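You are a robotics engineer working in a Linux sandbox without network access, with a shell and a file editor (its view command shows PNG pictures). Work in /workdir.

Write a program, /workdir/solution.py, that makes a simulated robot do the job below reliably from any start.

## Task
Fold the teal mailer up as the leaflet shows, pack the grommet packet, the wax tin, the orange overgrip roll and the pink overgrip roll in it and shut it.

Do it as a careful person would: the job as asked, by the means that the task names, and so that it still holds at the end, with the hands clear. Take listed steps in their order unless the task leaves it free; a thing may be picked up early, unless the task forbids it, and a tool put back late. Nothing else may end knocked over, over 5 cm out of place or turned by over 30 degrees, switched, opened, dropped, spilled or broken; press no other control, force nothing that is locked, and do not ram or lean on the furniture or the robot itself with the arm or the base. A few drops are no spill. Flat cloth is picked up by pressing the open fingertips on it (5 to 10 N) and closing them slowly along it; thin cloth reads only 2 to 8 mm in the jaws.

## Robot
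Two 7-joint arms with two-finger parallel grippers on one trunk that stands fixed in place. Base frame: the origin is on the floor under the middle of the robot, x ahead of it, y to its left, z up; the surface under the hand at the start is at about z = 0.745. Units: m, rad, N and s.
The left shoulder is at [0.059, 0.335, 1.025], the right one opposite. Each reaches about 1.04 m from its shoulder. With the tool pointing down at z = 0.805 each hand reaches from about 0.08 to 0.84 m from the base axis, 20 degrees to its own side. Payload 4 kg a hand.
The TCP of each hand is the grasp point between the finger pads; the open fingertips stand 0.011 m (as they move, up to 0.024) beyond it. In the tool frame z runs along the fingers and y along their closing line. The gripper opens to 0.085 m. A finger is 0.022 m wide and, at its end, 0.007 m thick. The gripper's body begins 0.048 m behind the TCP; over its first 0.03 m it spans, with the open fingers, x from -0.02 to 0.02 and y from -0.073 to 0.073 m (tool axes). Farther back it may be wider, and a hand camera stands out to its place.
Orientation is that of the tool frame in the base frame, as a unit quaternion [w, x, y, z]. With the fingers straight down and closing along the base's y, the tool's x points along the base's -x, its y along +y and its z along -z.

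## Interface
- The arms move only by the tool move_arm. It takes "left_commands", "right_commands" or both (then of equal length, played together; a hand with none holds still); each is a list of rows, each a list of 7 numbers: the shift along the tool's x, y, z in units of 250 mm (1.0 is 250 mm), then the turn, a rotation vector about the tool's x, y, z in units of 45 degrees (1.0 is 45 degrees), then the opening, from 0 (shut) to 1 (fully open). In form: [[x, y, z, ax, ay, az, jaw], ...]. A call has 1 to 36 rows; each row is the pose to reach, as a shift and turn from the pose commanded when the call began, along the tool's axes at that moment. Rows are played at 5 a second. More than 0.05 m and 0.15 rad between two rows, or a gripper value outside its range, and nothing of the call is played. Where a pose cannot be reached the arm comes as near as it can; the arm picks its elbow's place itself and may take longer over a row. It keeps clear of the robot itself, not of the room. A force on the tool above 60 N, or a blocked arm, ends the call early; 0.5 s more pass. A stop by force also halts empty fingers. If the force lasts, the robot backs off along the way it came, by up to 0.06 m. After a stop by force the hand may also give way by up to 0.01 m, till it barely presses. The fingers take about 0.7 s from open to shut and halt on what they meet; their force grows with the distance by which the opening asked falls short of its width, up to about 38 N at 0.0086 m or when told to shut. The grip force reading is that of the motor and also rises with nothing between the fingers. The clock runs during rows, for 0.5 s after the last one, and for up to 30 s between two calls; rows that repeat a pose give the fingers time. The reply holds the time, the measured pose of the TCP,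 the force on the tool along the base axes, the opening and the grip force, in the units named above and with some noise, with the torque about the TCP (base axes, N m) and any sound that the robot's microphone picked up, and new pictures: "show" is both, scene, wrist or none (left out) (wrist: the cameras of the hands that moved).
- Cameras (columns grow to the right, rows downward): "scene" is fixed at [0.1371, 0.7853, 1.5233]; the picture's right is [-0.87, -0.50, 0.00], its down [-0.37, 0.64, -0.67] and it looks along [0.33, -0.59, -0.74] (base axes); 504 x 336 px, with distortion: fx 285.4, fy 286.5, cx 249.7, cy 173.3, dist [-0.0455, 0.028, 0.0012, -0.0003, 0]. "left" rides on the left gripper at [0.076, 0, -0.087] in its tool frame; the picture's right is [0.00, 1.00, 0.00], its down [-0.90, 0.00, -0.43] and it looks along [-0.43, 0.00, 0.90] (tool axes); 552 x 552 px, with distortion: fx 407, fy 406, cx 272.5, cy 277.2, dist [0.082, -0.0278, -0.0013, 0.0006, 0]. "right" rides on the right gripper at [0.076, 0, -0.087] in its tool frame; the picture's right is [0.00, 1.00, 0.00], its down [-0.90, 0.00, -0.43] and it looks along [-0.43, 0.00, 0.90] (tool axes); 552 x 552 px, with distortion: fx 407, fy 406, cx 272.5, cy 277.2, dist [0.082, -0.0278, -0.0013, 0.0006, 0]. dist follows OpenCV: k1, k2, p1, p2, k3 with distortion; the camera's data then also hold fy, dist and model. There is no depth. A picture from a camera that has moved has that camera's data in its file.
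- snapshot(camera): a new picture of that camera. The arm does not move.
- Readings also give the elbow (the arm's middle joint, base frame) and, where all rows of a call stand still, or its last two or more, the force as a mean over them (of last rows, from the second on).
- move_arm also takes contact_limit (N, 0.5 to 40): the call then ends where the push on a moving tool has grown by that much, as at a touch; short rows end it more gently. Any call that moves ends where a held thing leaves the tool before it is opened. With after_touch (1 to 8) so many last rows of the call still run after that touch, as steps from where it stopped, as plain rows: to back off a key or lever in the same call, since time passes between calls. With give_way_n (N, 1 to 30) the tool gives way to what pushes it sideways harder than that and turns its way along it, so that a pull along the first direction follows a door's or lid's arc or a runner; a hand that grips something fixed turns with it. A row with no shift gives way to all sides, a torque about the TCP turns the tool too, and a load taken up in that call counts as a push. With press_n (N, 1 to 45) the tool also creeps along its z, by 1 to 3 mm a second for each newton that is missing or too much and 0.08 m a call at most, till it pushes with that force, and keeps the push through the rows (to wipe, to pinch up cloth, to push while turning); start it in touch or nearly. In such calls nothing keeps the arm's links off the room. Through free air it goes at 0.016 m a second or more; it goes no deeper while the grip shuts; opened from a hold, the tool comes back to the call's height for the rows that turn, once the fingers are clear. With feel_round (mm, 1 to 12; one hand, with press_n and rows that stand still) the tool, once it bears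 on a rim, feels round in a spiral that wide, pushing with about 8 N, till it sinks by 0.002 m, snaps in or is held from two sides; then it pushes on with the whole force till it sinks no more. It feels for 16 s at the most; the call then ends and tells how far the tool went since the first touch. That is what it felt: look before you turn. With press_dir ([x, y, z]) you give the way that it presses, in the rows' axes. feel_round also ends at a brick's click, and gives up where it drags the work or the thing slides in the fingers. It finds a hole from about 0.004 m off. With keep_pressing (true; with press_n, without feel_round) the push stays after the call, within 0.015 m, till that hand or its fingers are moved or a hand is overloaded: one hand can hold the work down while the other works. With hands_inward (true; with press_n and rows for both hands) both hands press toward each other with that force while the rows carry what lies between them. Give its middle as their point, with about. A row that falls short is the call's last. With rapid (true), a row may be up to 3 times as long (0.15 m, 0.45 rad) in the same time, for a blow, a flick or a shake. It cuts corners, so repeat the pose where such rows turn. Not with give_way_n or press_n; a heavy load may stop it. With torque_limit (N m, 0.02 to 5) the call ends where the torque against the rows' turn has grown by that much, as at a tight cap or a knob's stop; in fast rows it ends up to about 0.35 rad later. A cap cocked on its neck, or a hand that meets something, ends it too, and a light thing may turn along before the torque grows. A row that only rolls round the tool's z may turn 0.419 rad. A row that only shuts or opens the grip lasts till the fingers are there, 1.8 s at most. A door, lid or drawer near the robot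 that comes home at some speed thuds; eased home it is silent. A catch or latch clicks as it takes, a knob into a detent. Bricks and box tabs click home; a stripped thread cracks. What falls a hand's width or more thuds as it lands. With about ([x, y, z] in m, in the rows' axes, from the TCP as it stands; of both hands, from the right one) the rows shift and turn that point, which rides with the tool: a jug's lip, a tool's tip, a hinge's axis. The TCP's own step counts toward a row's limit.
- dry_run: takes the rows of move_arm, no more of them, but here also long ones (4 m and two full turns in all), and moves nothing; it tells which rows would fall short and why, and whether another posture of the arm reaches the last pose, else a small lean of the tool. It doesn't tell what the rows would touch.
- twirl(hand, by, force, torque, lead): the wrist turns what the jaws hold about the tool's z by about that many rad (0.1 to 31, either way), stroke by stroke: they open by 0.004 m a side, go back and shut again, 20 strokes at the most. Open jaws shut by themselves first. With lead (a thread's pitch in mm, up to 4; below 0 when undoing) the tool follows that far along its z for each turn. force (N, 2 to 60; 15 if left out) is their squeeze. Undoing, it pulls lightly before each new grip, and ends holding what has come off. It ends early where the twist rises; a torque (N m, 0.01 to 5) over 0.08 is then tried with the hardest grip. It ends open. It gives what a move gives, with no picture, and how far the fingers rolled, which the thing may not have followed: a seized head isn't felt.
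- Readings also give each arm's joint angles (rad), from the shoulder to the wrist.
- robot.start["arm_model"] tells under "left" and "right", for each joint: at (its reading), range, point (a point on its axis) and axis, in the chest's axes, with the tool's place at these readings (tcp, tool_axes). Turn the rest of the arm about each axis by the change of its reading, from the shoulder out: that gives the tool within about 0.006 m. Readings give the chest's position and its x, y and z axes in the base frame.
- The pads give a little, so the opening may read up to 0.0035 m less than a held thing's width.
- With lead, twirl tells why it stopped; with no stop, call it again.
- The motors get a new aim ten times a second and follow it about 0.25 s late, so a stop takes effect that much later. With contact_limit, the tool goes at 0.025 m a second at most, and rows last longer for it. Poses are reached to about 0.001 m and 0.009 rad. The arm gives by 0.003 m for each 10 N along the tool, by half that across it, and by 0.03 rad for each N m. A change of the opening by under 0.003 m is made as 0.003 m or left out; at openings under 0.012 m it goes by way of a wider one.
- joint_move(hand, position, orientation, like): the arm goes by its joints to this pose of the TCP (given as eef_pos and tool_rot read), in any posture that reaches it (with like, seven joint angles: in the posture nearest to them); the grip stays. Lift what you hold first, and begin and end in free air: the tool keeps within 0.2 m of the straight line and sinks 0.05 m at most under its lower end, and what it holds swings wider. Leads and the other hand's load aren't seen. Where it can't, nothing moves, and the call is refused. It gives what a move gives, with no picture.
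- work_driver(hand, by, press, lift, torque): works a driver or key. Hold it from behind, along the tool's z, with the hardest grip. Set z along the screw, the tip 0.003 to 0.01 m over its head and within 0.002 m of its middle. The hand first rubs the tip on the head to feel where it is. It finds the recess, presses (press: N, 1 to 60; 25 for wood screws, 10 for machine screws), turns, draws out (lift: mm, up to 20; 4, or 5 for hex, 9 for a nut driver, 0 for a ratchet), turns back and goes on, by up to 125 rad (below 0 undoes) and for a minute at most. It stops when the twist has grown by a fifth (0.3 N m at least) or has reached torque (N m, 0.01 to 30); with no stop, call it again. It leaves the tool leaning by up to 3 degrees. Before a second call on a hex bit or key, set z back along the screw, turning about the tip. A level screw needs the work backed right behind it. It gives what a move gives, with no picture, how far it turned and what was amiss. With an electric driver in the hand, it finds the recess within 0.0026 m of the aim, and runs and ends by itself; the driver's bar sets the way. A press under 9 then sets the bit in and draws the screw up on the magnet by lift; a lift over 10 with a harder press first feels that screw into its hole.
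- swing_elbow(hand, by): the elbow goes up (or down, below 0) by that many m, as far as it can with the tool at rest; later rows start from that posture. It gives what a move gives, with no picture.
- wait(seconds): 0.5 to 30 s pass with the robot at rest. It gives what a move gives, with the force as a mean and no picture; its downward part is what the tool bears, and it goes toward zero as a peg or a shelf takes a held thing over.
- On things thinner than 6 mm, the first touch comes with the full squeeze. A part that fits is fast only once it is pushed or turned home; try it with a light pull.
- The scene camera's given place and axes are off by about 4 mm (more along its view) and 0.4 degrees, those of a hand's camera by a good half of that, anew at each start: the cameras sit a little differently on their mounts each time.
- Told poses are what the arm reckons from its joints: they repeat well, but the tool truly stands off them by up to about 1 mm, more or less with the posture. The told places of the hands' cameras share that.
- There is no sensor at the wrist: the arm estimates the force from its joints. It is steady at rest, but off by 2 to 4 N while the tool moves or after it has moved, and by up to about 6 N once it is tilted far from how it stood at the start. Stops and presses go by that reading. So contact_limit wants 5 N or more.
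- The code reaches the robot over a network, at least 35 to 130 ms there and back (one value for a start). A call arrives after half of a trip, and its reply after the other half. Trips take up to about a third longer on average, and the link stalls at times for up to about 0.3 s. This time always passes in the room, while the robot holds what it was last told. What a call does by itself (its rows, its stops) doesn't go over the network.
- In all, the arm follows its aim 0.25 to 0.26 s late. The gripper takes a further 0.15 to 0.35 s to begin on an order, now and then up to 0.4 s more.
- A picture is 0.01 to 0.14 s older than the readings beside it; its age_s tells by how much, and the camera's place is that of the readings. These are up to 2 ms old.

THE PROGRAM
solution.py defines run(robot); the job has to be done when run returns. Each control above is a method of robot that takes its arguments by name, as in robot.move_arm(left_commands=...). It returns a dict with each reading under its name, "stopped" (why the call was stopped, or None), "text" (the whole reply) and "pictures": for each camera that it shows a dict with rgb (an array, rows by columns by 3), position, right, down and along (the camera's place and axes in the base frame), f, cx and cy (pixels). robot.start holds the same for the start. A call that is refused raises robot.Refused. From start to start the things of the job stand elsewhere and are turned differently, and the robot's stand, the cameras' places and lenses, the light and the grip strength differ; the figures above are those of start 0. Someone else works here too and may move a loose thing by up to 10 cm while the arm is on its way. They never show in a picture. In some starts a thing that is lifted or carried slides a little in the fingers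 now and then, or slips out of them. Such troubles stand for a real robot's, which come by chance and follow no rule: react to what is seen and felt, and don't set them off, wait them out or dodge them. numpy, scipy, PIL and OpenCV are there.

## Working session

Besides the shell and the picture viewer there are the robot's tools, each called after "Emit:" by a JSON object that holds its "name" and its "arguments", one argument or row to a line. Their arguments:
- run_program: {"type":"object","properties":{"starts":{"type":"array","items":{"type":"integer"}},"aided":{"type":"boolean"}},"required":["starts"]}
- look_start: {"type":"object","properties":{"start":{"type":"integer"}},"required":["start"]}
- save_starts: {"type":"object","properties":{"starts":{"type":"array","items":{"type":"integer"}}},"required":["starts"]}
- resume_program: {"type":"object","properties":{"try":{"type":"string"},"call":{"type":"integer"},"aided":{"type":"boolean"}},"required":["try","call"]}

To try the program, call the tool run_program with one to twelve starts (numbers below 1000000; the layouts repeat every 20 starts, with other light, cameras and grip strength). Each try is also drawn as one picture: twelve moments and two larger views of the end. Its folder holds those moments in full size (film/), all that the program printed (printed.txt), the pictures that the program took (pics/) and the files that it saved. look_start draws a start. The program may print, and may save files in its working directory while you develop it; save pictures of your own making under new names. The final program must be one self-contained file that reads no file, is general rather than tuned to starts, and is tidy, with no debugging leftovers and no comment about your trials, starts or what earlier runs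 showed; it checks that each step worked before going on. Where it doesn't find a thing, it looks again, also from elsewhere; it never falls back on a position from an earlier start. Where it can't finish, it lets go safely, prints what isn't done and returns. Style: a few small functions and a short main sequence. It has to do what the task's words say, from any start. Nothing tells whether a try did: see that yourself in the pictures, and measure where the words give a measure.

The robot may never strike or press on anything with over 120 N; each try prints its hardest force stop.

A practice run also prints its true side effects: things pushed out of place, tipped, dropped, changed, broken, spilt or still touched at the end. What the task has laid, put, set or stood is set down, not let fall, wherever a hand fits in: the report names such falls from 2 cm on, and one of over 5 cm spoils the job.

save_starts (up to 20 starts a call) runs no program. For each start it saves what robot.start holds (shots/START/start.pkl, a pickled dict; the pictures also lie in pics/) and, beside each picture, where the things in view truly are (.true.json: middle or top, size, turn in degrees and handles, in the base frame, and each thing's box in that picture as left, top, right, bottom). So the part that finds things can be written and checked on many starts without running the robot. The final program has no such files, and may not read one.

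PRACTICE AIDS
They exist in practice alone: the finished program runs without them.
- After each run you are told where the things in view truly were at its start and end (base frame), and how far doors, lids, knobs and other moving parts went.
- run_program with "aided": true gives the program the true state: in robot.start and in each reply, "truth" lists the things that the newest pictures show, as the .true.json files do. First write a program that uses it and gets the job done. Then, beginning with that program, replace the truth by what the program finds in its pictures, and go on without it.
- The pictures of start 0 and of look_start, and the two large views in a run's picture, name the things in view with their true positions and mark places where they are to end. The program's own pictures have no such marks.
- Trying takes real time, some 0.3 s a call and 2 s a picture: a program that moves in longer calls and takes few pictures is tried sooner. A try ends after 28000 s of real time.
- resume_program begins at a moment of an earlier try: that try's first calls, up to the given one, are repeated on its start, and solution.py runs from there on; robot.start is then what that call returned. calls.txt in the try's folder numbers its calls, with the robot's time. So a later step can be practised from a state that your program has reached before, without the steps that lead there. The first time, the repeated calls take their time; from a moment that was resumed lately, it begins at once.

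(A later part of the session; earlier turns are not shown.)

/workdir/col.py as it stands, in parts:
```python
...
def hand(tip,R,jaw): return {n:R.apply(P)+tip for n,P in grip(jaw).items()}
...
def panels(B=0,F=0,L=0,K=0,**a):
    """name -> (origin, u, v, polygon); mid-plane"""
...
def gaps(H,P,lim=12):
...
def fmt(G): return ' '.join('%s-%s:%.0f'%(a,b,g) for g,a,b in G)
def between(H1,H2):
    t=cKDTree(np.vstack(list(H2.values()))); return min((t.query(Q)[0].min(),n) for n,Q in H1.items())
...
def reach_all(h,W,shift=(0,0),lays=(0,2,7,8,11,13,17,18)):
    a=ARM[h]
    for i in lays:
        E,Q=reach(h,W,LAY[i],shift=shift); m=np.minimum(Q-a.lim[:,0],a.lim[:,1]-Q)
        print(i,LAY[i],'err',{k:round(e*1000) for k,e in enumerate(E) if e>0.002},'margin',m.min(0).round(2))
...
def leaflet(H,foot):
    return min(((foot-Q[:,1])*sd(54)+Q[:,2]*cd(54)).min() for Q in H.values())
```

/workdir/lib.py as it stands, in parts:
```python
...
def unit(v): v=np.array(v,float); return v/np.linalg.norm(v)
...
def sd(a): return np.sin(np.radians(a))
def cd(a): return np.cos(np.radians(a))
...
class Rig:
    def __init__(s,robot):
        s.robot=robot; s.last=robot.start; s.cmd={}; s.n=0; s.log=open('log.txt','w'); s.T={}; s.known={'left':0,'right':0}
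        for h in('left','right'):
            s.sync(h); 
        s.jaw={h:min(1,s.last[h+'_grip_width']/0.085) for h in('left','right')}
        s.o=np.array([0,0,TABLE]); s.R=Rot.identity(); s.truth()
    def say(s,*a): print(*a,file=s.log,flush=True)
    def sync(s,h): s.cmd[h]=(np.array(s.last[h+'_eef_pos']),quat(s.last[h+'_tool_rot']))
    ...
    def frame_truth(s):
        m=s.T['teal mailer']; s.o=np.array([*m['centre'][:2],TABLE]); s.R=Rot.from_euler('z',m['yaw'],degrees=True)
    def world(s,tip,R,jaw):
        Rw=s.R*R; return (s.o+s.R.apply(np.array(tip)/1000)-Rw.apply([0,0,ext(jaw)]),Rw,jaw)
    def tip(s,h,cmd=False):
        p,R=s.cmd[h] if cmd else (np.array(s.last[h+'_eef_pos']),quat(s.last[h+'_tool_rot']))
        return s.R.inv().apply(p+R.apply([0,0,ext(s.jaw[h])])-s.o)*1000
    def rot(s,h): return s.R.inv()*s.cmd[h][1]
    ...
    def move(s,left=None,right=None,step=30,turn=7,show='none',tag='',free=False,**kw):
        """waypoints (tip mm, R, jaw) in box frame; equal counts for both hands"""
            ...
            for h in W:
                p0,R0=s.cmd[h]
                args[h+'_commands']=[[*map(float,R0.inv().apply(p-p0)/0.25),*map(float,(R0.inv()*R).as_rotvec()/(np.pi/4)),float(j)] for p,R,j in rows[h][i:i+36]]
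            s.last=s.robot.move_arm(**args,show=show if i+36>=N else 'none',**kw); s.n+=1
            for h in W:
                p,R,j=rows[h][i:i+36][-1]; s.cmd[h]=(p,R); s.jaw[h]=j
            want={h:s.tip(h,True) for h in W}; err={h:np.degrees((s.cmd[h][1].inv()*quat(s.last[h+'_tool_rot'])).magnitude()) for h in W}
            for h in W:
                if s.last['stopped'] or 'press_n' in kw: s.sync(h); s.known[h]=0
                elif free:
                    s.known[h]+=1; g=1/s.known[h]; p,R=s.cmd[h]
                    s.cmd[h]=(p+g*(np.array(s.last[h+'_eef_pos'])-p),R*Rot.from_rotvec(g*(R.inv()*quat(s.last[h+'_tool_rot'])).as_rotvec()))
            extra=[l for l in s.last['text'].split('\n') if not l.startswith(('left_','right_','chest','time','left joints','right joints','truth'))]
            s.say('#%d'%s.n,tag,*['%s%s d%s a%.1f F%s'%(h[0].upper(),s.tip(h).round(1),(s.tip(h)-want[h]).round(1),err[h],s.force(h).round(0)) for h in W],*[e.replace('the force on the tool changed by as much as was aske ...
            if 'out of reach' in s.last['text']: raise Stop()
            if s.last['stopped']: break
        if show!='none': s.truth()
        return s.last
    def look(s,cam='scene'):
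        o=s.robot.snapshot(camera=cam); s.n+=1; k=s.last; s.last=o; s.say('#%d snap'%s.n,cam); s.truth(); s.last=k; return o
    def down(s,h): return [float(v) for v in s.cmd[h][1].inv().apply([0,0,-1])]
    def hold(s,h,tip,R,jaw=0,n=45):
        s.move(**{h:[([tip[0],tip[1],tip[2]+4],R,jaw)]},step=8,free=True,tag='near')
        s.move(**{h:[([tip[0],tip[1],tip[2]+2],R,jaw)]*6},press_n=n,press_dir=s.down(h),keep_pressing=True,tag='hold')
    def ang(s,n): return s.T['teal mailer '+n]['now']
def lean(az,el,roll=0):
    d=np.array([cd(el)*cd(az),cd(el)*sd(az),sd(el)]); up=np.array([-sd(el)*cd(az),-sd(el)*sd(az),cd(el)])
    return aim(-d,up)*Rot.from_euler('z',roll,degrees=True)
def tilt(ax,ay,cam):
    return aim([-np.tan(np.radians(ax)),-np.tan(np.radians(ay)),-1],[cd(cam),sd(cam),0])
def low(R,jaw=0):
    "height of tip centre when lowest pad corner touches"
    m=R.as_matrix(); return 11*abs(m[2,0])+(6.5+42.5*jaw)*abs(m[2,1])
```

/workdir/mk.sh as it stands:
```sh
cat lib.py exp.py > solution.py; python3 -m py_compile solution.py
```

```bash
cd /workdir; d=$(ls -d runs/*|tail -1); cat $d/log.txt
```

```text
   TRUE ([0.457, 0.202, 0.746], -92.0, 0) 
#1  L[-204.6   82.     7.8] d[ 0.4 -0.  -0.2] a0.2 F[ 0.  2. -1.] R[204.8  82.    8.4] d[-0.2  0.   0.4] a0.1 F[-2. -1. -0.]
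#2  L[-204.6   82.4    5.4] d[0.4 0.4 0.4] a0.3 F[-0.  2. -0.]
#3 table L[-205.5   82.2   -0.2] d[-0.5  0.2  2.8] a0.3 F[0. 1. 1.] stopped in row 6 (left hand): touch
#4  R[205.   81.7   4.5] d[-0.  -0.3 -0.5] a0.1 F[-1. -0. -0.]
#5 table R[204.8  81.8   1.4] d[-0.2 -0.2  4.4] a0.1 F[-1. -1.  0.] stopped in row 6 (right hand): touch
#6  L[-218.9   37.6   -0. ] d[ 0.1 -0.4 -0.1] a0.3 F[-2.  1. -1.] R[191.8  37.8   1.3] d[ 0.8 -0.2 -0.4] a0.1 F[-1. -0. -1.]
#7  L[-149.8  100.8  100.5] d[0.2 0.8 0.5] a0.3 F[ 1. -1. -2.] R[150.5 -40.3 150. ] d[ 0.5 -0.3 -0. ] a0.4 F[-1. -1. -1.]
   TRUE ([0.421, 0.206, 0.746], -92.0, 0) 
#8  L[ -0.3 330.3  30.6] d[-0.3 -0.7  0.6] a0.2 F[-1. -2. -1.] R[ 40.2 -73.1  60.2] d[ 0.2 -0.1  0.2] a0.2 F[-3. -2. -2.]
#9  R[  9.5 -43.3  23. ] d[-0.5 -0.3 -1.7] a0.2 F[-1. -2. -2.]
#10 near R[ 10.1 -43.3  16.8] d[ 0.1 -0.3  0. ] a0.2 F[-1. -1. -3.]
#11 hold R[  8.8 -43.3  10.2] d[-1.2 -0.3 -4.5] a2.2 F[ 14. -13.  44.]
#12  L[ -0.  332.1   6.5] d[-0.   1.1  1.5] a0.3 F[-0. -2. -0.]
#13 table L[ -0.1 331.3  -0.2] d[-0.1  0.3  2.8] a0.2 F[-0. -3.  2.]
#14  L[ -0.2 328.2   1.4] d[-0.2  5.2  1.9] a0.7 F[ 1.  7. -1.]
#15  L[ -1.1 294.2 116.4] d[-1.1  4.2  3.4] a0.9 F[2. 7. 1.]
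   TRUE ([0.423, 0.208, 0.746], -92.0, 0) B=8.7 K=6.2 L=24.3
#16  L[ -0.5 330.6   6.9] d[-0.5 -0.4 -1.1] a0.1 F[-1. -2. -3.]
   TRUE ([0.423, 0.208, 0.746], -92.0, 0) K=0.6 L=4.3
#17  L[  0.3 327.2  10.2] d[0.3 4.2 2.2] a0.7 F[ 1.  7. -2.]
#18  L[ -0.  325.2  26.9] d[-0.   4.2  1.9] a0.7 F[-0.  7. -1.]
#19  L[ -0.2 320.6  47.1] d[-0.2  3.6  2.1] a0.6 F[ 1.  5. -0.]
#20  L[ -0.5 312.3  72.5] d[-0.5  3.3  2.5] a0.6 F[ 0.  6. -1.]
   TRUE ([0.423, 0.209, 0.746], -92.0, 0) B=4.0 K=2.9 L=19.2
#21  L[ -0.7 298.3 101.9] d[-0.7  2.3  1.9] a0.5 F[ 1.  5. -0.]
#22  L[ -0.8 278.1 129.5] d[-0.8  1.1  1.5] a0.6 F[-1.  4. -0.]
   TRUE ([0.423, 0.209, 0.746], -92.0, 0) B=9.3 K=4.8 L=32.3
#23  L[ -0.7 249.7 154. ] d[-0.7 -0.3 -1. ] a0.3 F[ 1.  2. -1.]
#24  L[ -0.4 218.2 177.6] d[-0.4  0.2 -0.4] a0.1 F[ 0. -0. -2.]
   TRUE ([0.423, 0.209, 0.746], -92.0, 0) B=14.7 K=4.6 L=49.3
#25  L[ -0.1 174.7 194.4] d[-0.1 -0.3 -0.6] a0.3 F[ 0. -0. -3.]
#26  L[ -0.7 141.2 191.1] d[-0.7  0.2 -0.9] a0.2 F[-1. -1. -3.]
   TRUE ([0.423, 0.209, 0.746], -92.0, 0) B=10.8 K=4.0 L=78.2
#27  L[ -1.4 117.9 149.7] d[-1.4 -0.1 -0.3] a0.4 F[ 1. -3. -2.]
   TRUE ([0.423, 0.209, 0.746], -92.0, 0) B=7.7 K=2.5 L=91.7
#28  L[-0.8 99.8 95.6] d[-0.8 -0.2 -0.4] a0.3 F[ 0. -0. -1.]
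   TRUE ([0.423, 0.21, 0.746], -92.0, 0) B=3.8 K=1.4 L=111.0
#29  L[-0.7 90.  58. ] d[-0.7 -0.  -0. ] a0.6 F[ 1. -2. -0.]
   TRUE ([0.423, 0.21, 0.746], -92.0, 0) B=1.9 K=1.4 L=131.1
#30  L[-0.8 71.2 56.3] d[-0.8  2.2  0.3] a0.5 F[-1.  2. -2.]
   TRUE ([0.423, 0.21, 0.746], -92.0, 0) B=13.8 K=1.4 L=135.9 lW=-1.1 rW=-1.1
#31  L[-1.1 57.4 54.6] d[-1.1  7.4  4.6] a1.1 F[-0.  6.  5.]
   TRUE ([0.423, 0.21, 0.746], -92.0, 0) B=21.7 K=-5.2 L=138.4 lW=-5.0 rW=-5.0
#32  L[-1.6 51.5 53.6] d[-1.6 11.5  7.6] a1.6 F[ 0. 13. 10.]
   TRUE ([0.423, 0.21, 0.746], -92.0, 0) B=23.7 K=-14.0 L=139.6 lW=-8.0 rW=-8.0
#33  L[-1.6 37.  47.5] d[-1.6  7.   6.5] a1.2 F[-1.  7. 11.]
   TRUE ([0.423, 0.21, 0.746], -92.0, 0) B=35.1 K=-44.9 L=139.9 lW=-9.7 rW=-9.7
#34  L[ -0.5 130.   59.6] d[-0.5 -0.  -0.4] a0.2 F[-1. -3. -3.]
   TRUE ([0.424, 0.21, 0.746], -92.0, 0) B=12.7 K=-18.9 L=90.5 lW=-1.3 rW=-1.3
```

```bash
cd /workdir
cat > /tmp/c.py <<'E'
import sys; sys.path.insert(0,'/workdir')
from col import *
from lib import low
Rh=lean(-52,36,-50); hold=hand(np.array([-30,-43,3+low(Rh)-2]),Rh,0)
print(fmt(gaps(hold,panels(B=140,L=-10),6)))
W=[([-100,100,250],tilt(0,0,0),0),([-160,210,1],tilt(0,0,0),0),([-160,210,8],lean(180,60),0),([-110,205,42],lean(180,20),0),([-70,200,45],lean(180,20),0)]
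for B,az,el in ((45,175,20),(60,168,22),(75,162,25),(90,160,30),(110,160,38),(125,165,45),(140,170,52)):
    R=lean(az,el); n=np.array([0,sd(B),-cd(B)]); p=np.array([-68,66.5+75*cd(B),1.5+75*sd(B)])
    H=hand(p,R,0); d=-min(((H[k]-p)@n).min() for k in('pad','back'))+1.5; p=p+n*d; H=hand(p,R,0); W.append((p,R,0))
    print(B,p.round(),round(d,1),fmt(gaps(H,panels(B=B,L=0,lW=30),10)),'| leaf %.0f'%leaflet(H,300),'hold %.0f'%between(H,hold)[0])
reach_all('left',W)
reach_all('right',[([150,-40,200],tilt(0,0,-90),0),([0,190,13],Rh,0),([60,-90,90],Rh,0),([-30,-43,13],Rh,0)])
E
time python3 /tmp/c.py
```

```text
pad-table:1 back-table:1Traceback (most recent call last):
  File "/tmp/c.py", line 6, in <module>
    W=[([-100,100,250],tilt(0,0,0),0),([-160,210,1],tilt(0,0,0),0),([-160,210,8],lean(180,60),0),([-110,205,42],lean(180,20),0),([-70,200,45],lean(180,20),0)]
                       ~~~~^^^^^^^
  File "/workdir/col.py", line 95, in tilt
    return aim([-np.tan(np.radians(ax)),-np.tan(np.radians(ay)),-1],xdir)
  File "/workdir/lib.py", line 9, in aim
    z=unit(z); x=np.array(x,float); x=unit(x-z*(x@z)); return Rot.from_matrix(np.c_[x,np.cross(z,x),z])
                                                ~^~
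ValueError: matmul: Input operand 0 does not have enough dimensions (has 0, gufunc core with signature (n?,k),(k,m?)->(n?,m?) requires 1)

real	0m0.601s
user	0m0.563s
sys	0m0.094s
```

```bash
cd /workdir; echo "from lib import tilt,lean,low" >> col.py; python3 /tmp/c.py
```

```text
pad-table:1 back-table:1
45 [-68. 137.  37.] 24.7 link-lW:-5 link-lbe:-4 link2-lW:0 back-L:2 back-lW:2 pad-L:6 pad-lW:6 cam-lW:7 link-L:8 palm-lW:8 link2-lbe:9 | leaf 107 hold 170
60 [-68. 120.  57.] 18.2 link-lW:-6 back-L:0 back-lW:1 link2-lW:3 cam-lW:4 pad-L:5 pad-lW:5 link-L:8 link-lbe:9 back-B:10 | leaf 127 hold 158
75 [-68. 101.  70.] 15.6 back-L:0 link-lW:0 back-lW:4 pad-L:4 back-B:8 link-L:9 pad-lW:9 | leaf 147 hold 145
90 [-68.  80.  76.] 13.2 back-L:0 link-lW:2 pad-L:4 back-B:7 back-lW:7 pad-B:8 link-L:10 | leaf 172 hold 129
110 [-68.  51.  76.] 10.5 back-L:0 pad-L:2 pad-B:6 back-lW:6 link-lW:8 | leaf 202 hold 104
125 [-68.  32.  69.] 10.6 back-L:0 pad-L:1 back-lW:7 pad-B:7 | leaf 223 hold 85
140 [-68.  15.  57.] 9.8 pad-L:0 back-L:1 pad-B:7 back-lW:9 | leaf 239 hold 66
0 (0.356, 0.292, -71.0) err {} margin [1.76 0.82 2.29 0.36 2.72 0.8  0.74]
2 (0.363, 0.178, -99.0) err {} margin [2.29 0.73 2.25 0.56 2.79 0.64 0.84]
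7 (0.459, 0.258, -84.0) err {} margin [2.2  0.68 2.33 0.72 2.68 0.5  0.86]
8 (0.361, 0.313, -85.0) err {} margin [1.95 0.76 2.37 0.59 2.72 0.52 0.73]
11 (0.457, 0.202, -92.0) err {} margin [2.35 0.65 2.3  0.65 2.71 0.47 0.89]
13 (0.365, 0.25, -101.0) err {} margin [2.21 0.7  2.33 0.68 2.78 0.42 0.76]
17 (0.366, 0.119, -108.0) err {} margin [2.5  0.69 2.22 0.67 2.78 0.58 0.89]
18 (0.457, 0.237, -79.0) err {} margin [2.12 0.73 2.29 0.65 2.68 0.67 0.85]
0 (0.356, 0.292, -71.0) err {} margin [1.78 1.07 2.32 0.25 2.57 0.65 0.9 ]
2 (0.363, 0.178, -99.0) err {} margin [0.93 1.15 2.36 0.27 1.9  0.88 1.36]
7 (0.459, 0.258, -84.0) err {} margin [1.77 1.06 2.4  0.35 2.51 0.64 0.95]
8 (0.361, 0.313, -85.0) err {} margin [1.07 1.06 2.38 0.46 2.41 0.66 1.18]
11 (0.457, 0.202, -92.0) err {} margin [1.68 1.14 2.4  0.27 2.33 0.75 1.07]
13 (0.365, 0.25, -101.0) err {} margin [0.71 0.89 1.94 0.54 2.5  0.79 1.47]
17 (0.366, 0.119, -108.0) err {} margin [0.56 1.07 1.87 0.25 1.62 0.95 1.45]
18 (0.457, 0.237, -79.0) err {} margin [2.02 1.06 2.36 0.25 2.59 0.65 0.84]
```

```bash
cd /workdir; cat > exp.py <<'E'
def touch(r,h,x,y,R,z0=0):
    r.move(**{h:[([x,y,z0+5],R,0)]},free=True)
    r.move(**{h:[([x,y,z0-3],R,0)]},contact_limit=6,step=1.5,tag='table')
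    return r.tip(h)[2]
def hold(r,h,x,y,R,n=45,slant=0):
    z=3+low(R); r.move(**{h:[([x,y,z+12],R,0)]},free=True)
    r.move(**{h:[([x,y,z+3],R,0)]},step=8,free=True,tag='near')
    a=R.apply([0,0,1]); d=unit(np.array([0,0,-1])+slant*unit([a[0],a[1],0]))
    r.move(**{h:[([x,y,z+1],R,0)]*6},press_n=n,press_dir=[float(v) for v in R.inv().apply(d)],keep_pressing=True,tag='hold')
def main(robot):
    r=Rig(robot); r.frame_truth(); V=tilt(0,0,0); Rh=lean(-52,36,-50)
    r.move(left=[([-160,210,100],V,0),([-161,210,20],V,0)],right=[([150,-40,200],tilt(0,0,-90),0),([0,200,50],Rh,0)],free=True)
    hold(r,'right',0,205,Rh,35)
    z=touch(r,'left',-161,210,V)-0.3
    r.move(left=[([-153,210,z],V,0)],step=2)
    arc=lambda a,rad:([-103.4-rad*cd(a),210,rad*sd(a)],V,0)
    r.move(left=[arc(a,49) for a in range(3,31,3)],show='scene')
    r.move(left=[arc(a,49-(a-30)*0.15) for a in range(33,64,3)],show='scene')
    r.move(left=[([-150,210,42],V,0),([-175,210,20],lean(180,60),0)],right=[([0,200,40],Rh,0),([-30,-43,50],Rh,0)],free=True,show='scene')
    hold(r,'right',-30,-43,Rh,45,-0.2)
    r.move(left=[([-160,210,7.5],lean(180,60),0),([-137,210,8],lean(180,60),0)],step=8,show='scene')
    r.move(left=[([-124,208,26],lean(180,38),0),([-110,205,40],lean(180,20),0)],step=6,turn=3,show='scene')
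    r.move(left=[([-68,200,43],lean(180,18),0)],step=6,turn=3,show='scene')
    for y,z,az,el in((137,40,168,18),(120,57,165,21),(101,70,162,25),(80,76,160,30),(51,76,160,38),(32,69,165,45),(22,62,168,49),(12,54,170,52)):
        r.move(left=[([-68,y,z],lean(az,el),0)],step=6,turn=3,show='scene')
    r.move(left=[([-68,32,69],lean(165,45),0),([-68,80,78],lean(160,30),0),([-68,125,65],lean(160,25),0)],step=10,show='scene')
E
sh mk.sh
```

```text
(no output)
```

Emit:
{"name": "run_program", "arguments": {
  "starts": [11],
  "aided": true
}}

```text
start 11: the program ran to its end; ended at 52 s after 25 calls; force stops 0; side effects: ml box is still touched; picture: runs/019_start11/film.png
truly, at the start (base frame, m): teal mailer middle [0.457, 0.202, 0.746], turned -92.0 degrees; grommet packet middle [0.446, -0.135, 0.765], turned 1.0 degrees; teal mailer inside top [0.461, 0.201, 0.748], turned -92.0 degrees; wax tin middle [0.529, -0.139, 0.764], turned -3.0 degrees; orange overgrip roll middle [0.441, -0.235, 0.767], turned -3.0 degrees; pink overgrip roll middle [0.525, -0.239, 0.767], turned 17.0 degrees; order board middle [0.485, -0.185, 0.749], turned -3.0 degrees; teal mailer back wall middle [0.555, 0.197, 0.746], turned to -0.0 degrees (shut 90.0, open 0.0); teal mailer left outer wall middle [0.462, 0.336, 0.746], turned to 0.0 degrees (shut 90.0, open 0.0); teal mailer left back ear middle [0.559, 0.327, 0.746], turned to 0.0 degrees (shut 90.0, open 0.0); teal mailer front wall middle [0.359, 0.206, 0.746], turned to 0.0 degrees (shut 90.0, open 0.0); teal mailer left wall top middle [0.464, 0.371, 0.746], turned to 0.0 degrees (shut 90.0, open 0.0); teal mailer lid middle [0.651, 0.193, 0.746], turned to 0.0 degrees (shut 90.0, open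 0.0); teal mailer left front ear middle [0.365, 0.335, 0.746], turned to -0.0 degrees (shut 90.0, open 0.0); teal mailer right outer wall middle [0.451, 0.067, 0.746], turned to 0.0 degrees (shut 90.0, open 0.0); teal mailer right back ear middle [0.548, 0.068, 0.746], turned to 0.0 degrees (shut 90.0, open 0.0)
truly, at the end (base frame, m): teal mailer middle [0.413, 0.209, 0.746], turned -93.0 degrees; grommet packet middle [0.446, -0.135, 0.765], turned 1.0 degrees; teal mailer inside top [0.417, 0.209, 0.748], turned -93.0 degrees; wax tin middle [0.529, -0.139, 0.764], turned -3.0 degrees; orange overgrip roll middle [0.441, -0.235, 0.767], turned -3.0 degrees; pink overgrip roll middle [0.525, -0.239, 0.767], turned 17.0 degrees; teal mailer left lid wing middle [0.615, 0.311, 0.759], turned to 33.1 degrees (shut 90.0, open 0.0); teal mailer front wall middle [0.316, 0.214, 0.747], turned to 0.1 degrees (shut 90.0, open 0.0); teal mailer lid middle [0.608, 0.199, 0.747], turned to 0.0 degrees (shut 90.0, open 0.0); teal mailer left back ear middle [0.517, 0.334, 0.747], turned to 0.1 degrees (shut 90.0, open 0.0); teal mailer back wall middle [0.511, 0.204, 0.746], turned to 0.0 degrees (shut 90.0, open 0.0); teal mailer left outer wall middle [0.42, 0.344, 0.746], turned to 0.0 degrees (shut 90.0, open 0.0); teal mailer left front ear middle [0.323, 0.344, 0.747], turned to 0.1 degrees (shut 90.0, open 0.0); teal mailer right outer wall middle [0.406, 0.075, 0.747], turned to 0.0 degrees (shut 90.0, open 0.0); teal mailer tuck flap middle [0.7, 0.195, 0.747], turned to 0.2 degrees (shut 90.0, open 0.0); teal mailer left wall top middle [0.422, 0.379, 0.747], turned to 0.0 degrees (shut 90.0, open 0.0)
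truly, parts that move: teal mailer back wall turns from 90 (shut) to 0 (open) degrees: -0 at the start, -0.1 to -0 on the way, 0 at the end; teal mailer left outer wall turns from 90 (shut) to 0 (open) degrees: 0 at the start, 0 to 0 on the way, 0 at the end; teal mailer left back ear turns from 90 (shut) to 0 (open) degrees: 0 at the start, 0 to 0.1 on the way, 0.1 at the end; teal mailer front wall turns from 90 (shut) to 0 (open) degrees: 0 at the start, 0 to 0.1 on the way, 0.1 at the end; teal mailer left wall top turns from 90 (shut) to 0 (open) degrees: 0 at the start, 0 to 0 on the way, 0 at the end; teal mailer lid turns from 90 (shut) to 0 (open) degrees: 0 at the start, 0 to 0 on the way, 0 at the end; teal mailer left front ear turns from 90 (shut) to 0 (open) degrees: -0 at the start, -0 to 0.1 on the way, 0.1 at the end; teal mailer right outer wall turns from 90 (shut) to 0 (open) degrees: 0 at the start, 0 to 0 on the way, 0 at the end
```

```bash
cd /workdir; d=$(ls -d runs/*|tail -1); cat $d/log.txt
```

```text
   TRUE ([0.457, 0.202, 0.746], -92.0, 0) 
#1  L[-160.9  209.9   19.8] d[ 0.1 -0.1 -0.2] a0.3 F[-0. -1.  0.] R[ -0.5 199.7  50.6] d[-0.5 -0.3  0.6] a0.2 F[-3. -2. -2.]
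#2  R[  0.9 205.2  24.1] d[ 0.9  0.2 -0.7] a0.3 F[-3. -1. -2.]
#3 near R[  0.9 205.2  15.2] d[ 0.9  0.2 -0.6] a0.4 F[-2. -2. -2.]
#4 hold R[ -4.  208.9  10.6] d[-4.   3.9 -3.1] a2.1 F[  6. -11.  29.]
#5  L[-161.   210.3    5.8] d[-0.   0.3  0.8] a0.3 F[ 0. -2.  0.]
#6 table L[-160.9  210.2   -0.2] d[0.1 0.2 2.8] a0.3 F[ 0. -2.  4.]
#7  L[-158.9  210.5    0.2] d[-5.9  0.5  0.7] a0.8 F[-6. -0.  1.]
#8  L[-153.4  210.5   24.9] d[-7.6  0.5  0.4] a0.8 F[-8. -0. -0.]
   TRUE ([0.461, 0.205, 0.747], -92.0, 0) lW=27.4
#9  L[-124.1  210.1   38.4] d[-0.7  0.1 -0.9] a0.4 F[-2. -1. -1.]
   TRUE ([0.461, 0.205, 0.747], -92.0, 0) lW=70.8
#10  L[-174.8  209.6   19. ] d[ 0.2 -0.4 -1. ] a0.4 F[-1. -2. -2.] R[-27.  -45.6  21.7] d[  3.   -2.6 -28.3] a2.1 F[-2. -2. -2.]
   TRUE ([0.413, 0.209, 0.747], -93.0, 0) lW=33.1
#11  R[-29.6 -43.6  24.9] d[ 0.4 -0.6  0.2] a0.3 F[-2. -1. -1.]
#12 near R[-30.1 -42.5  16.2] d[-0.1  0.5  0.5] a0.3 F[-3. -2. -1.]
#13 hold R[-29.8 -43.8  10.3] d[ 0.2 -0.8 -3.5] a2.9 F[ 9. -6. 42.]
#14  L[-137.2  209.5    8.4] d[-0.2 -0.5  0.4] a0.2 F[ 1. -2. -2.]
   TRUE ([0.413, 0.209, 0.746], -93.0, 0) lW=33.1
#15  L[-111.2  204.9   39.9] d[-1.2 -0.1 -0.1] a0.3 F[-1. -4. -5.]
   TRUE ([0.413, 0.209, 0.746], -93.0, 0) lW=33.1
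#16  L[-67.7 199.8  42.6] d[ 0.3 -0.2 -0.4] a0.3 F[-2. -3. -3.]
   TRUE ([0.413, 0.209, 0.746], -93.0, 0) lW=33.1
#17  L[-68.3 136.9  39.5] d[-0.3 -0.1 -0.5] a0.4 F[-1. -2. -5.]
   TRUE ([0.413, 0.209, 0.746], -93.0, 0) lW=33.1
#18  L[-67.7 119.8  56.7] d[ 0.3 -0.2 -0.3] a0.1 F[ 0. -2. -5.]
   TRUE ([0.413, 0.209, 0.746], -93.0, 0) lW=33.1
#19  L[-67.9 100.9  70.5] d[ 0.1 -0.1  0.5] a0.2 F[ 0. -3. -4.]
   TRUE ([0.413, 0.209, 0.746], -93.0, 0) lW=33.1
#20  L[-68.4  80.2  75.2] d[-0.4  0.2 -0.8] a0.3 F[-1. -3. -2.]
   TRUE ([0.413, 0.209, 0.746], -93.0, 0) lW=33.1
#21  L[-68.2  51.   76.1] d[-0.2 -0.   0.1] a0.5 F[ 1. -2. -3.]
   TRUE ([0.413, 0.209, 0.746], -93.0, 0) lW=33.1
#22  L[-68.3  32.2  68.4] d[-0.3  0.2 -0.6] a0.3 F[ 0. -4. -3.]
   TRUE ([0.413, 0.209, 0.746], -93.0, 0) lW=33.1
#23  L[-67.6  21.5  61.3] d[ 0.4 -0.5 -0.7] a0.1 F[-0. -3. -4.]
   TRUE ([0.413, 0.209, 0.746], -93.0, 0) lW=33.1
#24  L[-68.5  11.8  53.6] d[-0.5 -0.2 -0.4] a0.4 F[ 0. -2. -3.]
   TRUE ([0.413, 0.209, 0.746], -93.0, 0) lW=33.1
#25  L[-68.2 125.   64.7] d[-0.2 -0.  -0.3] a0.2 F[ 1. -3. -5.]
   TRUE ([0.413, 0.209, 0.746], -93.0, 0) lW=33.1
```

```bash
cd /workdir
python3 - <<'E'
s=open('lib.py').read()
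a=s.index("    def hold(s"); b=s.index("    def ang(s")
s=s[:a]+'''    def touch(s,h,x,y,R,z0=0,jaw=0):
        s.move(**{h:[([x,y,z0+5+low(R,jaw),],R,jaw)]},free=True)
        s.move(**{h:[([x,y,z0-3+low(R,jaw)],R,jaw)]},contact_limit=6,step=1.5,tag='table')
        return s.tip(h)[2]
    def hold(s,h,x,y,R,n=45,jaw=0):
        z=3+low(R,jaw); s.move(**{h:[([x,y,z+12],R,jaw),([x,y,z+7],R,jaw),([x,y,z+2],R,jaw)]},free=True,tag='near')
        a=R.apply([0,0,1]); d=unit([-0.5*a[0],-0.5*a[1],-1]); s.pd[h]=d
        s.move(**{h:[([x,y,z+1],R,jaw)]*6},press_n=n,press_dir=[float(v) for v in R.inv().apply(d)],keep_pressing=True,tag='hold')
        s.cmd[h]=s.world([x,y,z],R,jaw)[:2]
    def release(s,h,up=50):
        s.move(**{h:[(s.tip(h,True)-up*s.pd[h],s.rot(h),s.jaw[h])]},step=10,tag='release'); s.reset(h)
    def reset(s,h):
        t=s.last['time']; p=s.last[h+'_eef_pos']; R=s.cmd[h][1]; q=R.as_quat()
        s.last=s.robot.joint_move(hand=h,position=[float(v) for v in p],orientation=[float(v) for v in q[[3,0,1,2]]],like=s.last[h+'_joint angles']); s.n+=1
        s.cmd[h]=(np.array(p),R); s.known[h]=99; s.say('#%d reset'%s.n,h,(s.tip(h)-s.tip(h,True)).round(1),'dt %.1f'%(s.last['time']-t))
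'''+s[b:]
s=s.replace("s.known={'left':0,'right':0}","s.known={'left':3,'right':3}; s.pd={}")
s=s.replace("if s.last['stopped'] or 'press_n' in kw: s.sync(h); s.known[h]=0","if s.last['stopped'] and 'row\\'s line' in s.last['text']: s.on_line(h,[start[h]]+rows[h][i:i+36])\n                elif s.last['stopped'] or 'press_n' in kw: s.sync(h); s.known[h]=0")
s=s.replace("            args={}\n","            args={}; start={h:(*s.cmd[h],0) for h in W}\n")
s=s.replace("    def look(s","""    def on_line(s,h,rows):
        m=np.array(s.last[h+'_eef_pos']); best=None
        for a,b in zip(rows,rows[1:]):
            e=b[0]-a[0]; t=np.clip((m-a[0])@e/max(e@e,1e-12),0,1); p=a[0]+t*e
            if best is None or np.linalg.norm(m-p)<best[0]: best=(np.linalg.norm(m-p),p,a[1]*Rot.from_rotvec(t*(a[1].inv()*b[1]).as_rotvec()))
        s.cmd[h]=best[1:]
    def look(s""")
s=s.replace("touch')[:200] for e in extra]","touch')[:200] for e in extra if 'row\\'s line' not in e],'T' if 'row\\'s line' in s.last['text'] else ''")
open('lib.py','w').write(s)
E
cat > exp.py <<'E'
def main(robot):
    r=Rig(robot); r.frame_truth(); V=tilt(0,0,0); Rh=lean(-52,36,-50)
    r.move(left=[([-160,210,100],V,0),([-161,210,20],V,0)],right=[([150,-40,200],tilt(0,0,-90),0),([0,200,50],Rh,0)],free=True)
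    r.hold('right',0,205,Rh,35)
    z=r.touch('left',-161,210,V)-0.3
    r.move(left=[([-153,210,z],V,0)],step=2)
    arc=lambda a,rad:([-103.4-rad*cd(a),210,rad*sd(a)],V,0)
    r.move(left=[arc(a,49) for a in range(3,31,3)]+[arc(a,49-(a-30)*0.15) for a in range(33,58,3)],show='scene')
    r.release('right')
    r.move(left=[([-150,210,42],V,0),([-175,210,20],lean(180,60),0)],right=[([0,200,40],Rh,0),([-30,-43,50],Rh,0)],free=True,show='scene')
    r.frame_truth()
    r.hold('right',-30,-43,Rh,45)
    r.move(left=[([-160,210,7.5],lean(180,60),0),([-137,210,8],lean(180,60),0)],step=8,show='scene')
    r.move(left=[([-124,208,26],lean(180,38),0),([-110,205,40],lean(180,20),0)],step=6,turn=3,show='scene')
    r.move(left=[([-68,200,43],lean(180,18),0)],step=6,turn=3,show='scene')
    for y,z,az,el in((137,40,168,18),(120,57,165,21),(101,70,162,25),(80,76,160,30),(51,76,160,38),(32,69,165,45),(22,62,168,49),(12,54,170,52)):
        r.move(left=[([-68,y,z],lean(az,el),0)],step=6,turn=3,show='scene')
    r.move(left=[([-68,32,69],lean(165,45),0),([-68,80,78],lean(160,30),0),([-68,125,65],lean(160,25),0)],step=10,show='scene')
    r.release('right')
E
sh mk.sh
```

```text
(no output)
```

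Emit:
{"name": "run_program", "arguments": {
  "starts": [11],
  "aided": true
}}

```text
start 11: the program ran to its end; ended at 55 s after 26 calls; force stops 0; side effects: none; picture: runs/020_start11/film.png
truly, at the start (base frame, m): teal mailer middle [0.457, 0.202, 0.746], turned -92.0 degrees; grommet packet middle [0.446, -0.135, 0.765], turned 1.0 degrees; teal mailer inside top [0.461, 0.201, 0.748], turned -92.0 degrees; wax tin middle [0.529, -0.139, 0.764], turned -3.0 degrees; orange overgrip roll middle [0.441, -0.235, 0.767], turned -3.0 degrees; pink overgrip roll middle [0.525, -0.239, 0.767], turned 17.0 degrees; order board middle [0.485, -0.185, 0.749], turned -3.0 degrees; teal mailer back wall middle [0.555, 0.197, 0.746], turned to -0.0 degrees (shut 90.0, open 0.0); teal mailer left outer wall middle [0.462, 0.336, 0.746], turned to 0.0 degrees (shut 90.0, open 0.0); teal mailer left back ear middle [0.559, 0.327, 0.746], turned to 0.0 degrees (shut 90.0, open 0.0); teal mailer front wall middle [0.359, 0.206, 0.746], turned to 0.0 degrees (shut 90.0, open 0.0); teal mailer left wall top middle [0.464, 0.371, 0.746], turned to 0.0 degrees (shut 90.0, open 0.0); teal mailer lid middle [0.651, 0.193, 0.746], turned to 0.0 degrees (shut 90.0, open 0.0); teal mailer left front ear middle [0.365, 0.335, 0.746], turned to -0.0 degrees (shut 90.0, open 0.0); teal mailer right outer wall middle [0.451, 0.067, 0.746], turned to 0.0 degrees (shut 90.0, open 0.0); teal mailer right back ear middle [0.548, 0.068, 0.746], turned to 0.0 degrees (shut 90.0, open 0.0)
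truly, at the end (base frame, m): teal mailer middle [0.456, 0.202, 0.747], turned -92.0 degrees; grommet packet middle [0.446, -0.135, 0.765], turned 1.0 degrees; teal mailer inside top [0.46, 0.201, 0.748], turned -92.0 degrees; wax tin middle [0.529, -0.139, 0.764], turned -3.0 degrees; orange overgrip roll middle [0.441, -0.235, 0.767], turned -3.0 degrees; pink overgrip roll middle [0.525, -0.239, 0.767], turned 17.0 degrees; teal mailer front wall middle [0.359, 0.206, 0.747], turned to 0.1 degrees (shut 90.0, open 0.0); teal mailer left back ear middle [0.558, 0.327, 0.747], turned to 0.1 degrees (shut 90.0, open 0.0); teal mailer left lid wing middle [0.657, 0.309, 0.747], turned to 0.2 degrees (shut 90.0, open 0.0); teal mailer back wall middle [0.554, 0.197, 0.747], turned to -0.0 degrees (shut 90.0, open 0.0); teal mailer left front ear middle [0.365, 0.335, 0.747], turned to 0.0 degrees (shut 90.0, open 0.0); teal mailer lid middle [0.651, 0.193, 0.747], turned to -0.0 degrees (shut 90.0, open 0.0); teal mailer left outer wall middle [0.462, 0.336, 0.747], turned to 0.0 degrees (shut 90.0, open 0.0); teal mailer right front ear middle [0.354, 0.076, 0.747], turned to 0.0 degrees (shut 90.0, open 0.0); teal mailer left wall top middle [0.463, 0.371, 0.747], turned to -0.0 degrees (shut 90.0, open 0.0); teal mailer right outer wall middle [0.451, 0.067, 0.747], turned to 0.0 degrees (shut 90.0, open 0.0)
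truly, parts that move: teal mailer back wall turns from 90 (shut) to 0 (open) degrees: -0 at the start, -0 to -0 on the way, -0 at the end; teal mailer left outer wall turns from 90 (shut) to 0 (open) degrees: 0 at the start, 0 to 0 on the way, 0 at the end; teal mailer left back ear turns from 90 (shut) to 0 (open) degrees: 0 at the start, 0 to 0.1 on the way, 0.1 at the end; teal mailer front wall turns from 90 (shut) to 0 (open) degrees: 0 at the start, 0 to 0.1 on the way, 0.1 at the end; teal mailer left wall top turns from 90 (shut) to 0 (open) degrees: 0 at the start, 0 to 0 on the way, -0 at the end; teal mailer lid turns from 90 (shut) to 0 (open) degrees: 0 at the start, 0 to 0 on the way, -0 at the end; teal mailer left front ear turns from 90 (shut) to 0 (open) degrees: -0 at the start, -0 to -0 on the way, 0 at the end; teal mailer right outer wall turns from 90 (shut) to 0 (open) degrees: 0 at the start, 0 to 0 on the way, 0 at the end
```

```bash
cd /workdir; d=$(ls -d runs/*|tail -1); cat $d/log.txt
```

```text
   TRUE ([0.457, 0.202, 0.746], -92.0, 0) 
#1  L[-160.9  209.9   19.8] d[ 0.1 -0.1 -0.2] a0.3 F[-0. -1.  0.] R[ -0.5 199.7  50.6] d[-0.5 -0.3  0.6] a0.2 F[-3. -2. -2.] 
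#2 near R[  0.6 205.2  14.3] d[ 0.6  0.2 -0.5] a0.3 F[-3. -2. -1.] 
#3 hold R[  1.7 204.3  10.6] d[ 1.7 -0.7 -3.2] a2.9 F[-2.  0. 25.] 
#4  L[-160.4  209.6    5.8] d[ 0.6 -0.4  0.8] a0.3 F[-1. -0. -0.] 
#5 table L[-160.8  209.6   -0.1] d[ 0.2 -0.4  2.9] a0.3 F[-2. -2.  5.] 
#6  L[-154.5  209.6    0.1] d[-1.5 -0.4  0.5] a0.3 F[-5.  1.  0.] 
#7  L[-128.   209.8   38.2] d[-0.1 -0.2  0.5] a0.3 F[-1. -1. -1.] 
   TRUE ([0.457, 0.202, 0.747], -92.0, 0) 
#8 release R[  0.2 206.3  15.2] d[ 11.8 -13.5 -43.9] a0.3 F[-1. -1. -2.] 
#9 reset right [-0.1  0.1  0.4] dt 0.8
#10  L[-174.7  210.    20.2] d[ 0.3 -0.   0.2] a0.4 F[-1. -4. -1.] R[-29.8 -42.7  49.6] d[ 0.2  0.3 -0.4] a0.3 F[-3. -2. -1.] 
   TRUE ([0.457, 0.202, 0.747], -92.0, 0) 
#11 near R[-30.1 -43.3  14.5] d[-0.1 -0.3 -0.2] a0.2 F[-3. -3. -1.] 
#12 hold R[-29.5 -44.6  10.5] d[ 0.5 -1.6 -3.3] a3.4 F[-1.  3. 35.] 
#13  L[-137.6  210.1    8.1] d[-0.6  0.1  0.1] a0.4 F[ 1. -2. -2.] 
   TRUE ([0.457, 0.202, 0.746], -92.0, 0) 
#14  L[-110.5  205.3   40.2] d[-0.5  0.3  0.2] a0.4 F[-2. -4. -5.] 
   TRUE ([0.457, 0.202, 0.746], -92.0, 0) 
#15  L[-68.2 200.1  42.8] d[-0.2  0.1 -0.2] a0.3 F[-2. -3. -3.] 
   TRUE ([0.456, 0.202, 0.746], -92.0, 0) 
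#16  L[-67.7 137.   39.5] d[ 0.3  0.  -0.5] a0.2 F[-1. -3. -5.] 
   TRUE ([0.456, 0.202, 0.746], -92.0, 0) 
#17  L[-67.6 120.3  56.6] d[ 0.4  0.3 -0.4] a0.2 F[-0. -3. -4.] 
   TRUE ([0.456, 0.202, 0.746], -92.0, 0) 
#18  L[-67.5 101.3  70. ] d[ 0.5  0.3 -0. ] a0.2 F[ 1. -3. -4.] 
   TRUE ([0.456, 0.202, 0.746], -92.0, 0) 
#19  L[-68.3  80.3  75.5] d[-0.3  0.3 -0.5] a0.2 F[-1. -3. -3.] 
   TRUE ([0.456, 0.202, 0.746], -92.0, 0) 
#20  L[-68.5  51.5  75.4] d[-0.5  0.5 -0.6] a0.2 F[ 1. -2. -3.] 
   TRUE ([0.456, 0.202, 0.746], -92.0, 0) 
#21  L[-68.   32.3  68.6] d[-0.   0.3 -0.4] a0.2 F[-0. -4. -3.] 
   TRUE ([0.456, 0.202, 0.746], -92.0, 0) 
#22  L[-68.7  22.3  62. ] d[-0.7  0.3  0. ] a0.3 F[-1. -3. -4.] 
   TRUE ([0.456, 0.202, 0.746], -92.0, 0) 
#23  L[-68.1  12.6  53.7] d[-0.1  0.6 -0.3] a0.0 F[-1. -2. -4.] 
   TRUE ([0.456, 0.202, 0.746], -92.0, 0) 
#24  L[-67.8 125.6  64.9] d[ 0.2  0.6 -0.1] a0.1 F[ 1. -3. -4.] 
   TRUE ([0.456, 0.202, 0.746], -92.0, 0) 
#25 release R[-31.  -40.7  20.5] d[ 10.5 -12.4 -38.6] a0.1 F[-2. -1. -1.] 
#26 reset right [-0.3 -0.2  0.1] dt 0.8
```

```bash
cd /workdir; python3 - <<'E'
s=open('lib.py').read()
a=s.index("    def release(s"); b=s.index("    def ang(s")
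s=s[:a]+'''    def release(s,h,up=22):
        s.reset(h,s.tip(h,True)+[0,0,up])
    def reset(s,h,tip=None):
        t=s.last['time']; p,R,_=s.world(s.tip(h) if tip is None else tip,s.rot(h),s.jaw[h]); q=R.as_quat()
        s.last=s.robot.joint_move(hand=h,position=[float(v) for v in p],orientation=[float(v) for v in q[[3,0,1,2]]],like=s.last[h+'_joint angles']); s.n+=1
        s.cmd[h]=(np.array(p),R); s.known[h]=99; s.say('#%d reset'%s.n,h,(s.tip(h)-s.tip(h,True)).round(1),'dt %.1f'%(s.last['time']-t))
    def preload(s,h,d,first,want):
        """push along d till the arm is deflected by want mm"""
        d=unit(d); go=first
        for k in range(4):
            s.move(**{h:[(s.tip(h,True)+d*go,s.rot(h),s.jaw[h])]},step=3,tag='preload')
            go=want-(s.tip(h,True)-s.tip(h))@d
            if go<0.8: break
        return s.tip(h,True)
'''+s[b:]
s=s.replace("R,jaw)]*6},press_n","R,jaw)]*10},press_n")
open('lib.py','w').write(s)
s=open('exp.py').read()
s=s.replace("r.move(left=[([-153,210,z],V,0)],step=2)","r.move(left=[([-160,210,z],V,0)]); x=r.preload('left',[1,0,0],9,5.5)[0]")
s=s.replace("-103.4-rad","x+48-rad").replace("arc(a,49)","arc(a,48)").replace("49-(a-30)*0.15","48-(a-30)*0.1")
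open('exp.py','w').write(s)
E
sh mk.sh
```

```text
(no output)
```

Emit:
{"name": "run_program", "arguments": {
  "starts": [11],
  "aided": true
}}

```text
start 11: the program ran to its end; ended at 55 s after 28 calls; force stops 0; side effects: none; picture: runs/021_start11/film.png
truly, at the start (base frame, m): teal mailer middle [0.457, 0.202, 0.746], turned -92.0 degrees; grommet packet middle [0.446, -0.135, 0.765], turned 1.0 degrees; teal mailer inside top [0.461, 0.201, 0.748], turned -92.0 degrees; wax tin middle [0.529, -0.139, 0.764], turned -3.0 degrees; orange overgrip roll middle [0.441, -0.235, 0.767], turned -3.0 degrees; pink overgrip roll middle [0.525, -0.239, 0.767], turned 17.0 degrees; order board middle [0.485, -0.185, 0.749], turned -3.0 degrees; teal mailer back wall middle [0.555, 0.197, 0.746], turned to -0.0 degrees (shut 90.0, open 0.0); teal mailer left outer wall middle [0.462, 0.336, 0.746], turned to 0.0 degrees (shut 90.0, open 0.0); teal mailer left back ear middle [0.559, 0.327, 0.746], turned to 0.0 degrees (shut 90.0, open 0.0); teal mailer front wall middle [0.359, 0.206, 0.746], turned to 0.0 degrees (shut 90.0, open 0.0); teal mailer left wall top middle [0.464, 0.371, 0.746], turned to 0.0 degrees (shut 90.0, open 0.0); teal mailer lid middle [0.651, 0.193, 0.746], turned to 0.0 degrees (shut 90.0, open 0.0); teal mailer left front ear middle [0.365, 0.335, 0.746], turned to -0.0 degrees (shut 90.0, open 0.0); teal mailer right outer wall middle [0.451, 0.067, 0.746], turned to 0.0 degrees (shut 90.0, open 0.0); teal mailer right back ear middle [0.548, 0.068, 0.746], turned to 0.0 degrees (shut 90.0, open 0.0)
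truly, at the end (base frame, m): teal mailer middle [0.457, 0.194, 0.747], turned -93.0 degrees; grommet packet middle [0.446, -0.135, 0.765], turned 1.0 degrees; teal mailer inside top [0.461, 0.194, 0.748], turned -93.0 degrees; wax tin middle [0.529, -0.139, 0.764], turned -3.0 degrees; orange overgrip roll middle [0.441, -0.235, 0.767], turned -3.0 degrees; pink overgrip roll middle [0.525, -0.239, 0.767], turned 17.0 degrees; teal mailer front wall middle [0.36, 0.199, 0.747], turned to 0.1 degrees (shut 90.0, open 0.0); teal mailer left back ear middle [0.56, 0.319, 0.747], turned to 0.0 degrees (shut 90.0, open 0.0); teal mailer left lid wing middle [0.659, 0.301, 0.747], turned to 0.0 degrees (shut 90.0, open 0.0); teal mailer back wall middle [0.555, 0.19, 0.747], turned to -0.0 degrees (shut 90.0, open 0.0); teal mailer left front ear middle [0.367, 0.328, 0.747], turned to 0.0 degrees (shut 90.0, open 0.0); teal mailer lid middle [0.652, 0.185, 0.747], turned to -0.0 degrees (shut 90.0, open 0.0); teal mailer left outer wall middle [0.464, 0.329, 0.747], turned to 0.0 degrees (shut 90.0, open 0.0); teal mailer right front ear middle [0.355, 0.069, 0.747], turned to 0.0 degrees (shut 90.0, open 0.0); teal mailer left wall top middle [0.465, 0.364, 0.747], turned to -0.0 degrees (shut 90.0, open 0.0); teal mailer right outer wall middle [0.451, 0.059, 0.747], turned to 0.0 degrees (shut 90.0, open 0.0)
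truly, parts that move: teal mailer back wall turns from 90 (shut) to 0 (open) degrees: -0 at the start, -0 to -0 on the way, -0 at the end; teal mailer left outer wall turns from 90 (shut) to 0 (open) degrees: 0 at the start, 0 to 0 on the way, 0 at the end; teal mailer left back ear turns from 90 (shut) to 0 (open) degrees: 0 at the start, 0 to 0 on the way, 0 at the end; teal mailer front wall turns from 90 (shut) to 0 (open) degrees: 0 at the start, 0 to 0.1 on the way, 0.1 at the end; teal mailer left wall top turns from 90 (shut) to 0 (open) degrees: 0 at the start, 0 to 0 on the way, -0 at the end; teal mailer lid turns from 90 (shut) to 0 (open) degrees: 0 at the start, 0 to 0 on the way, -0 at the end; teal mailer left front ear turns from 90 (shut) to 0 (open) degrees: -0 at the start, -0 to -0 on the way, 0 at the end; teal mailer right outer wall turns from 90 (shut) to 0 (open) degrees: 0 at the start, 0 to 0 on the way, 0 at the end
```

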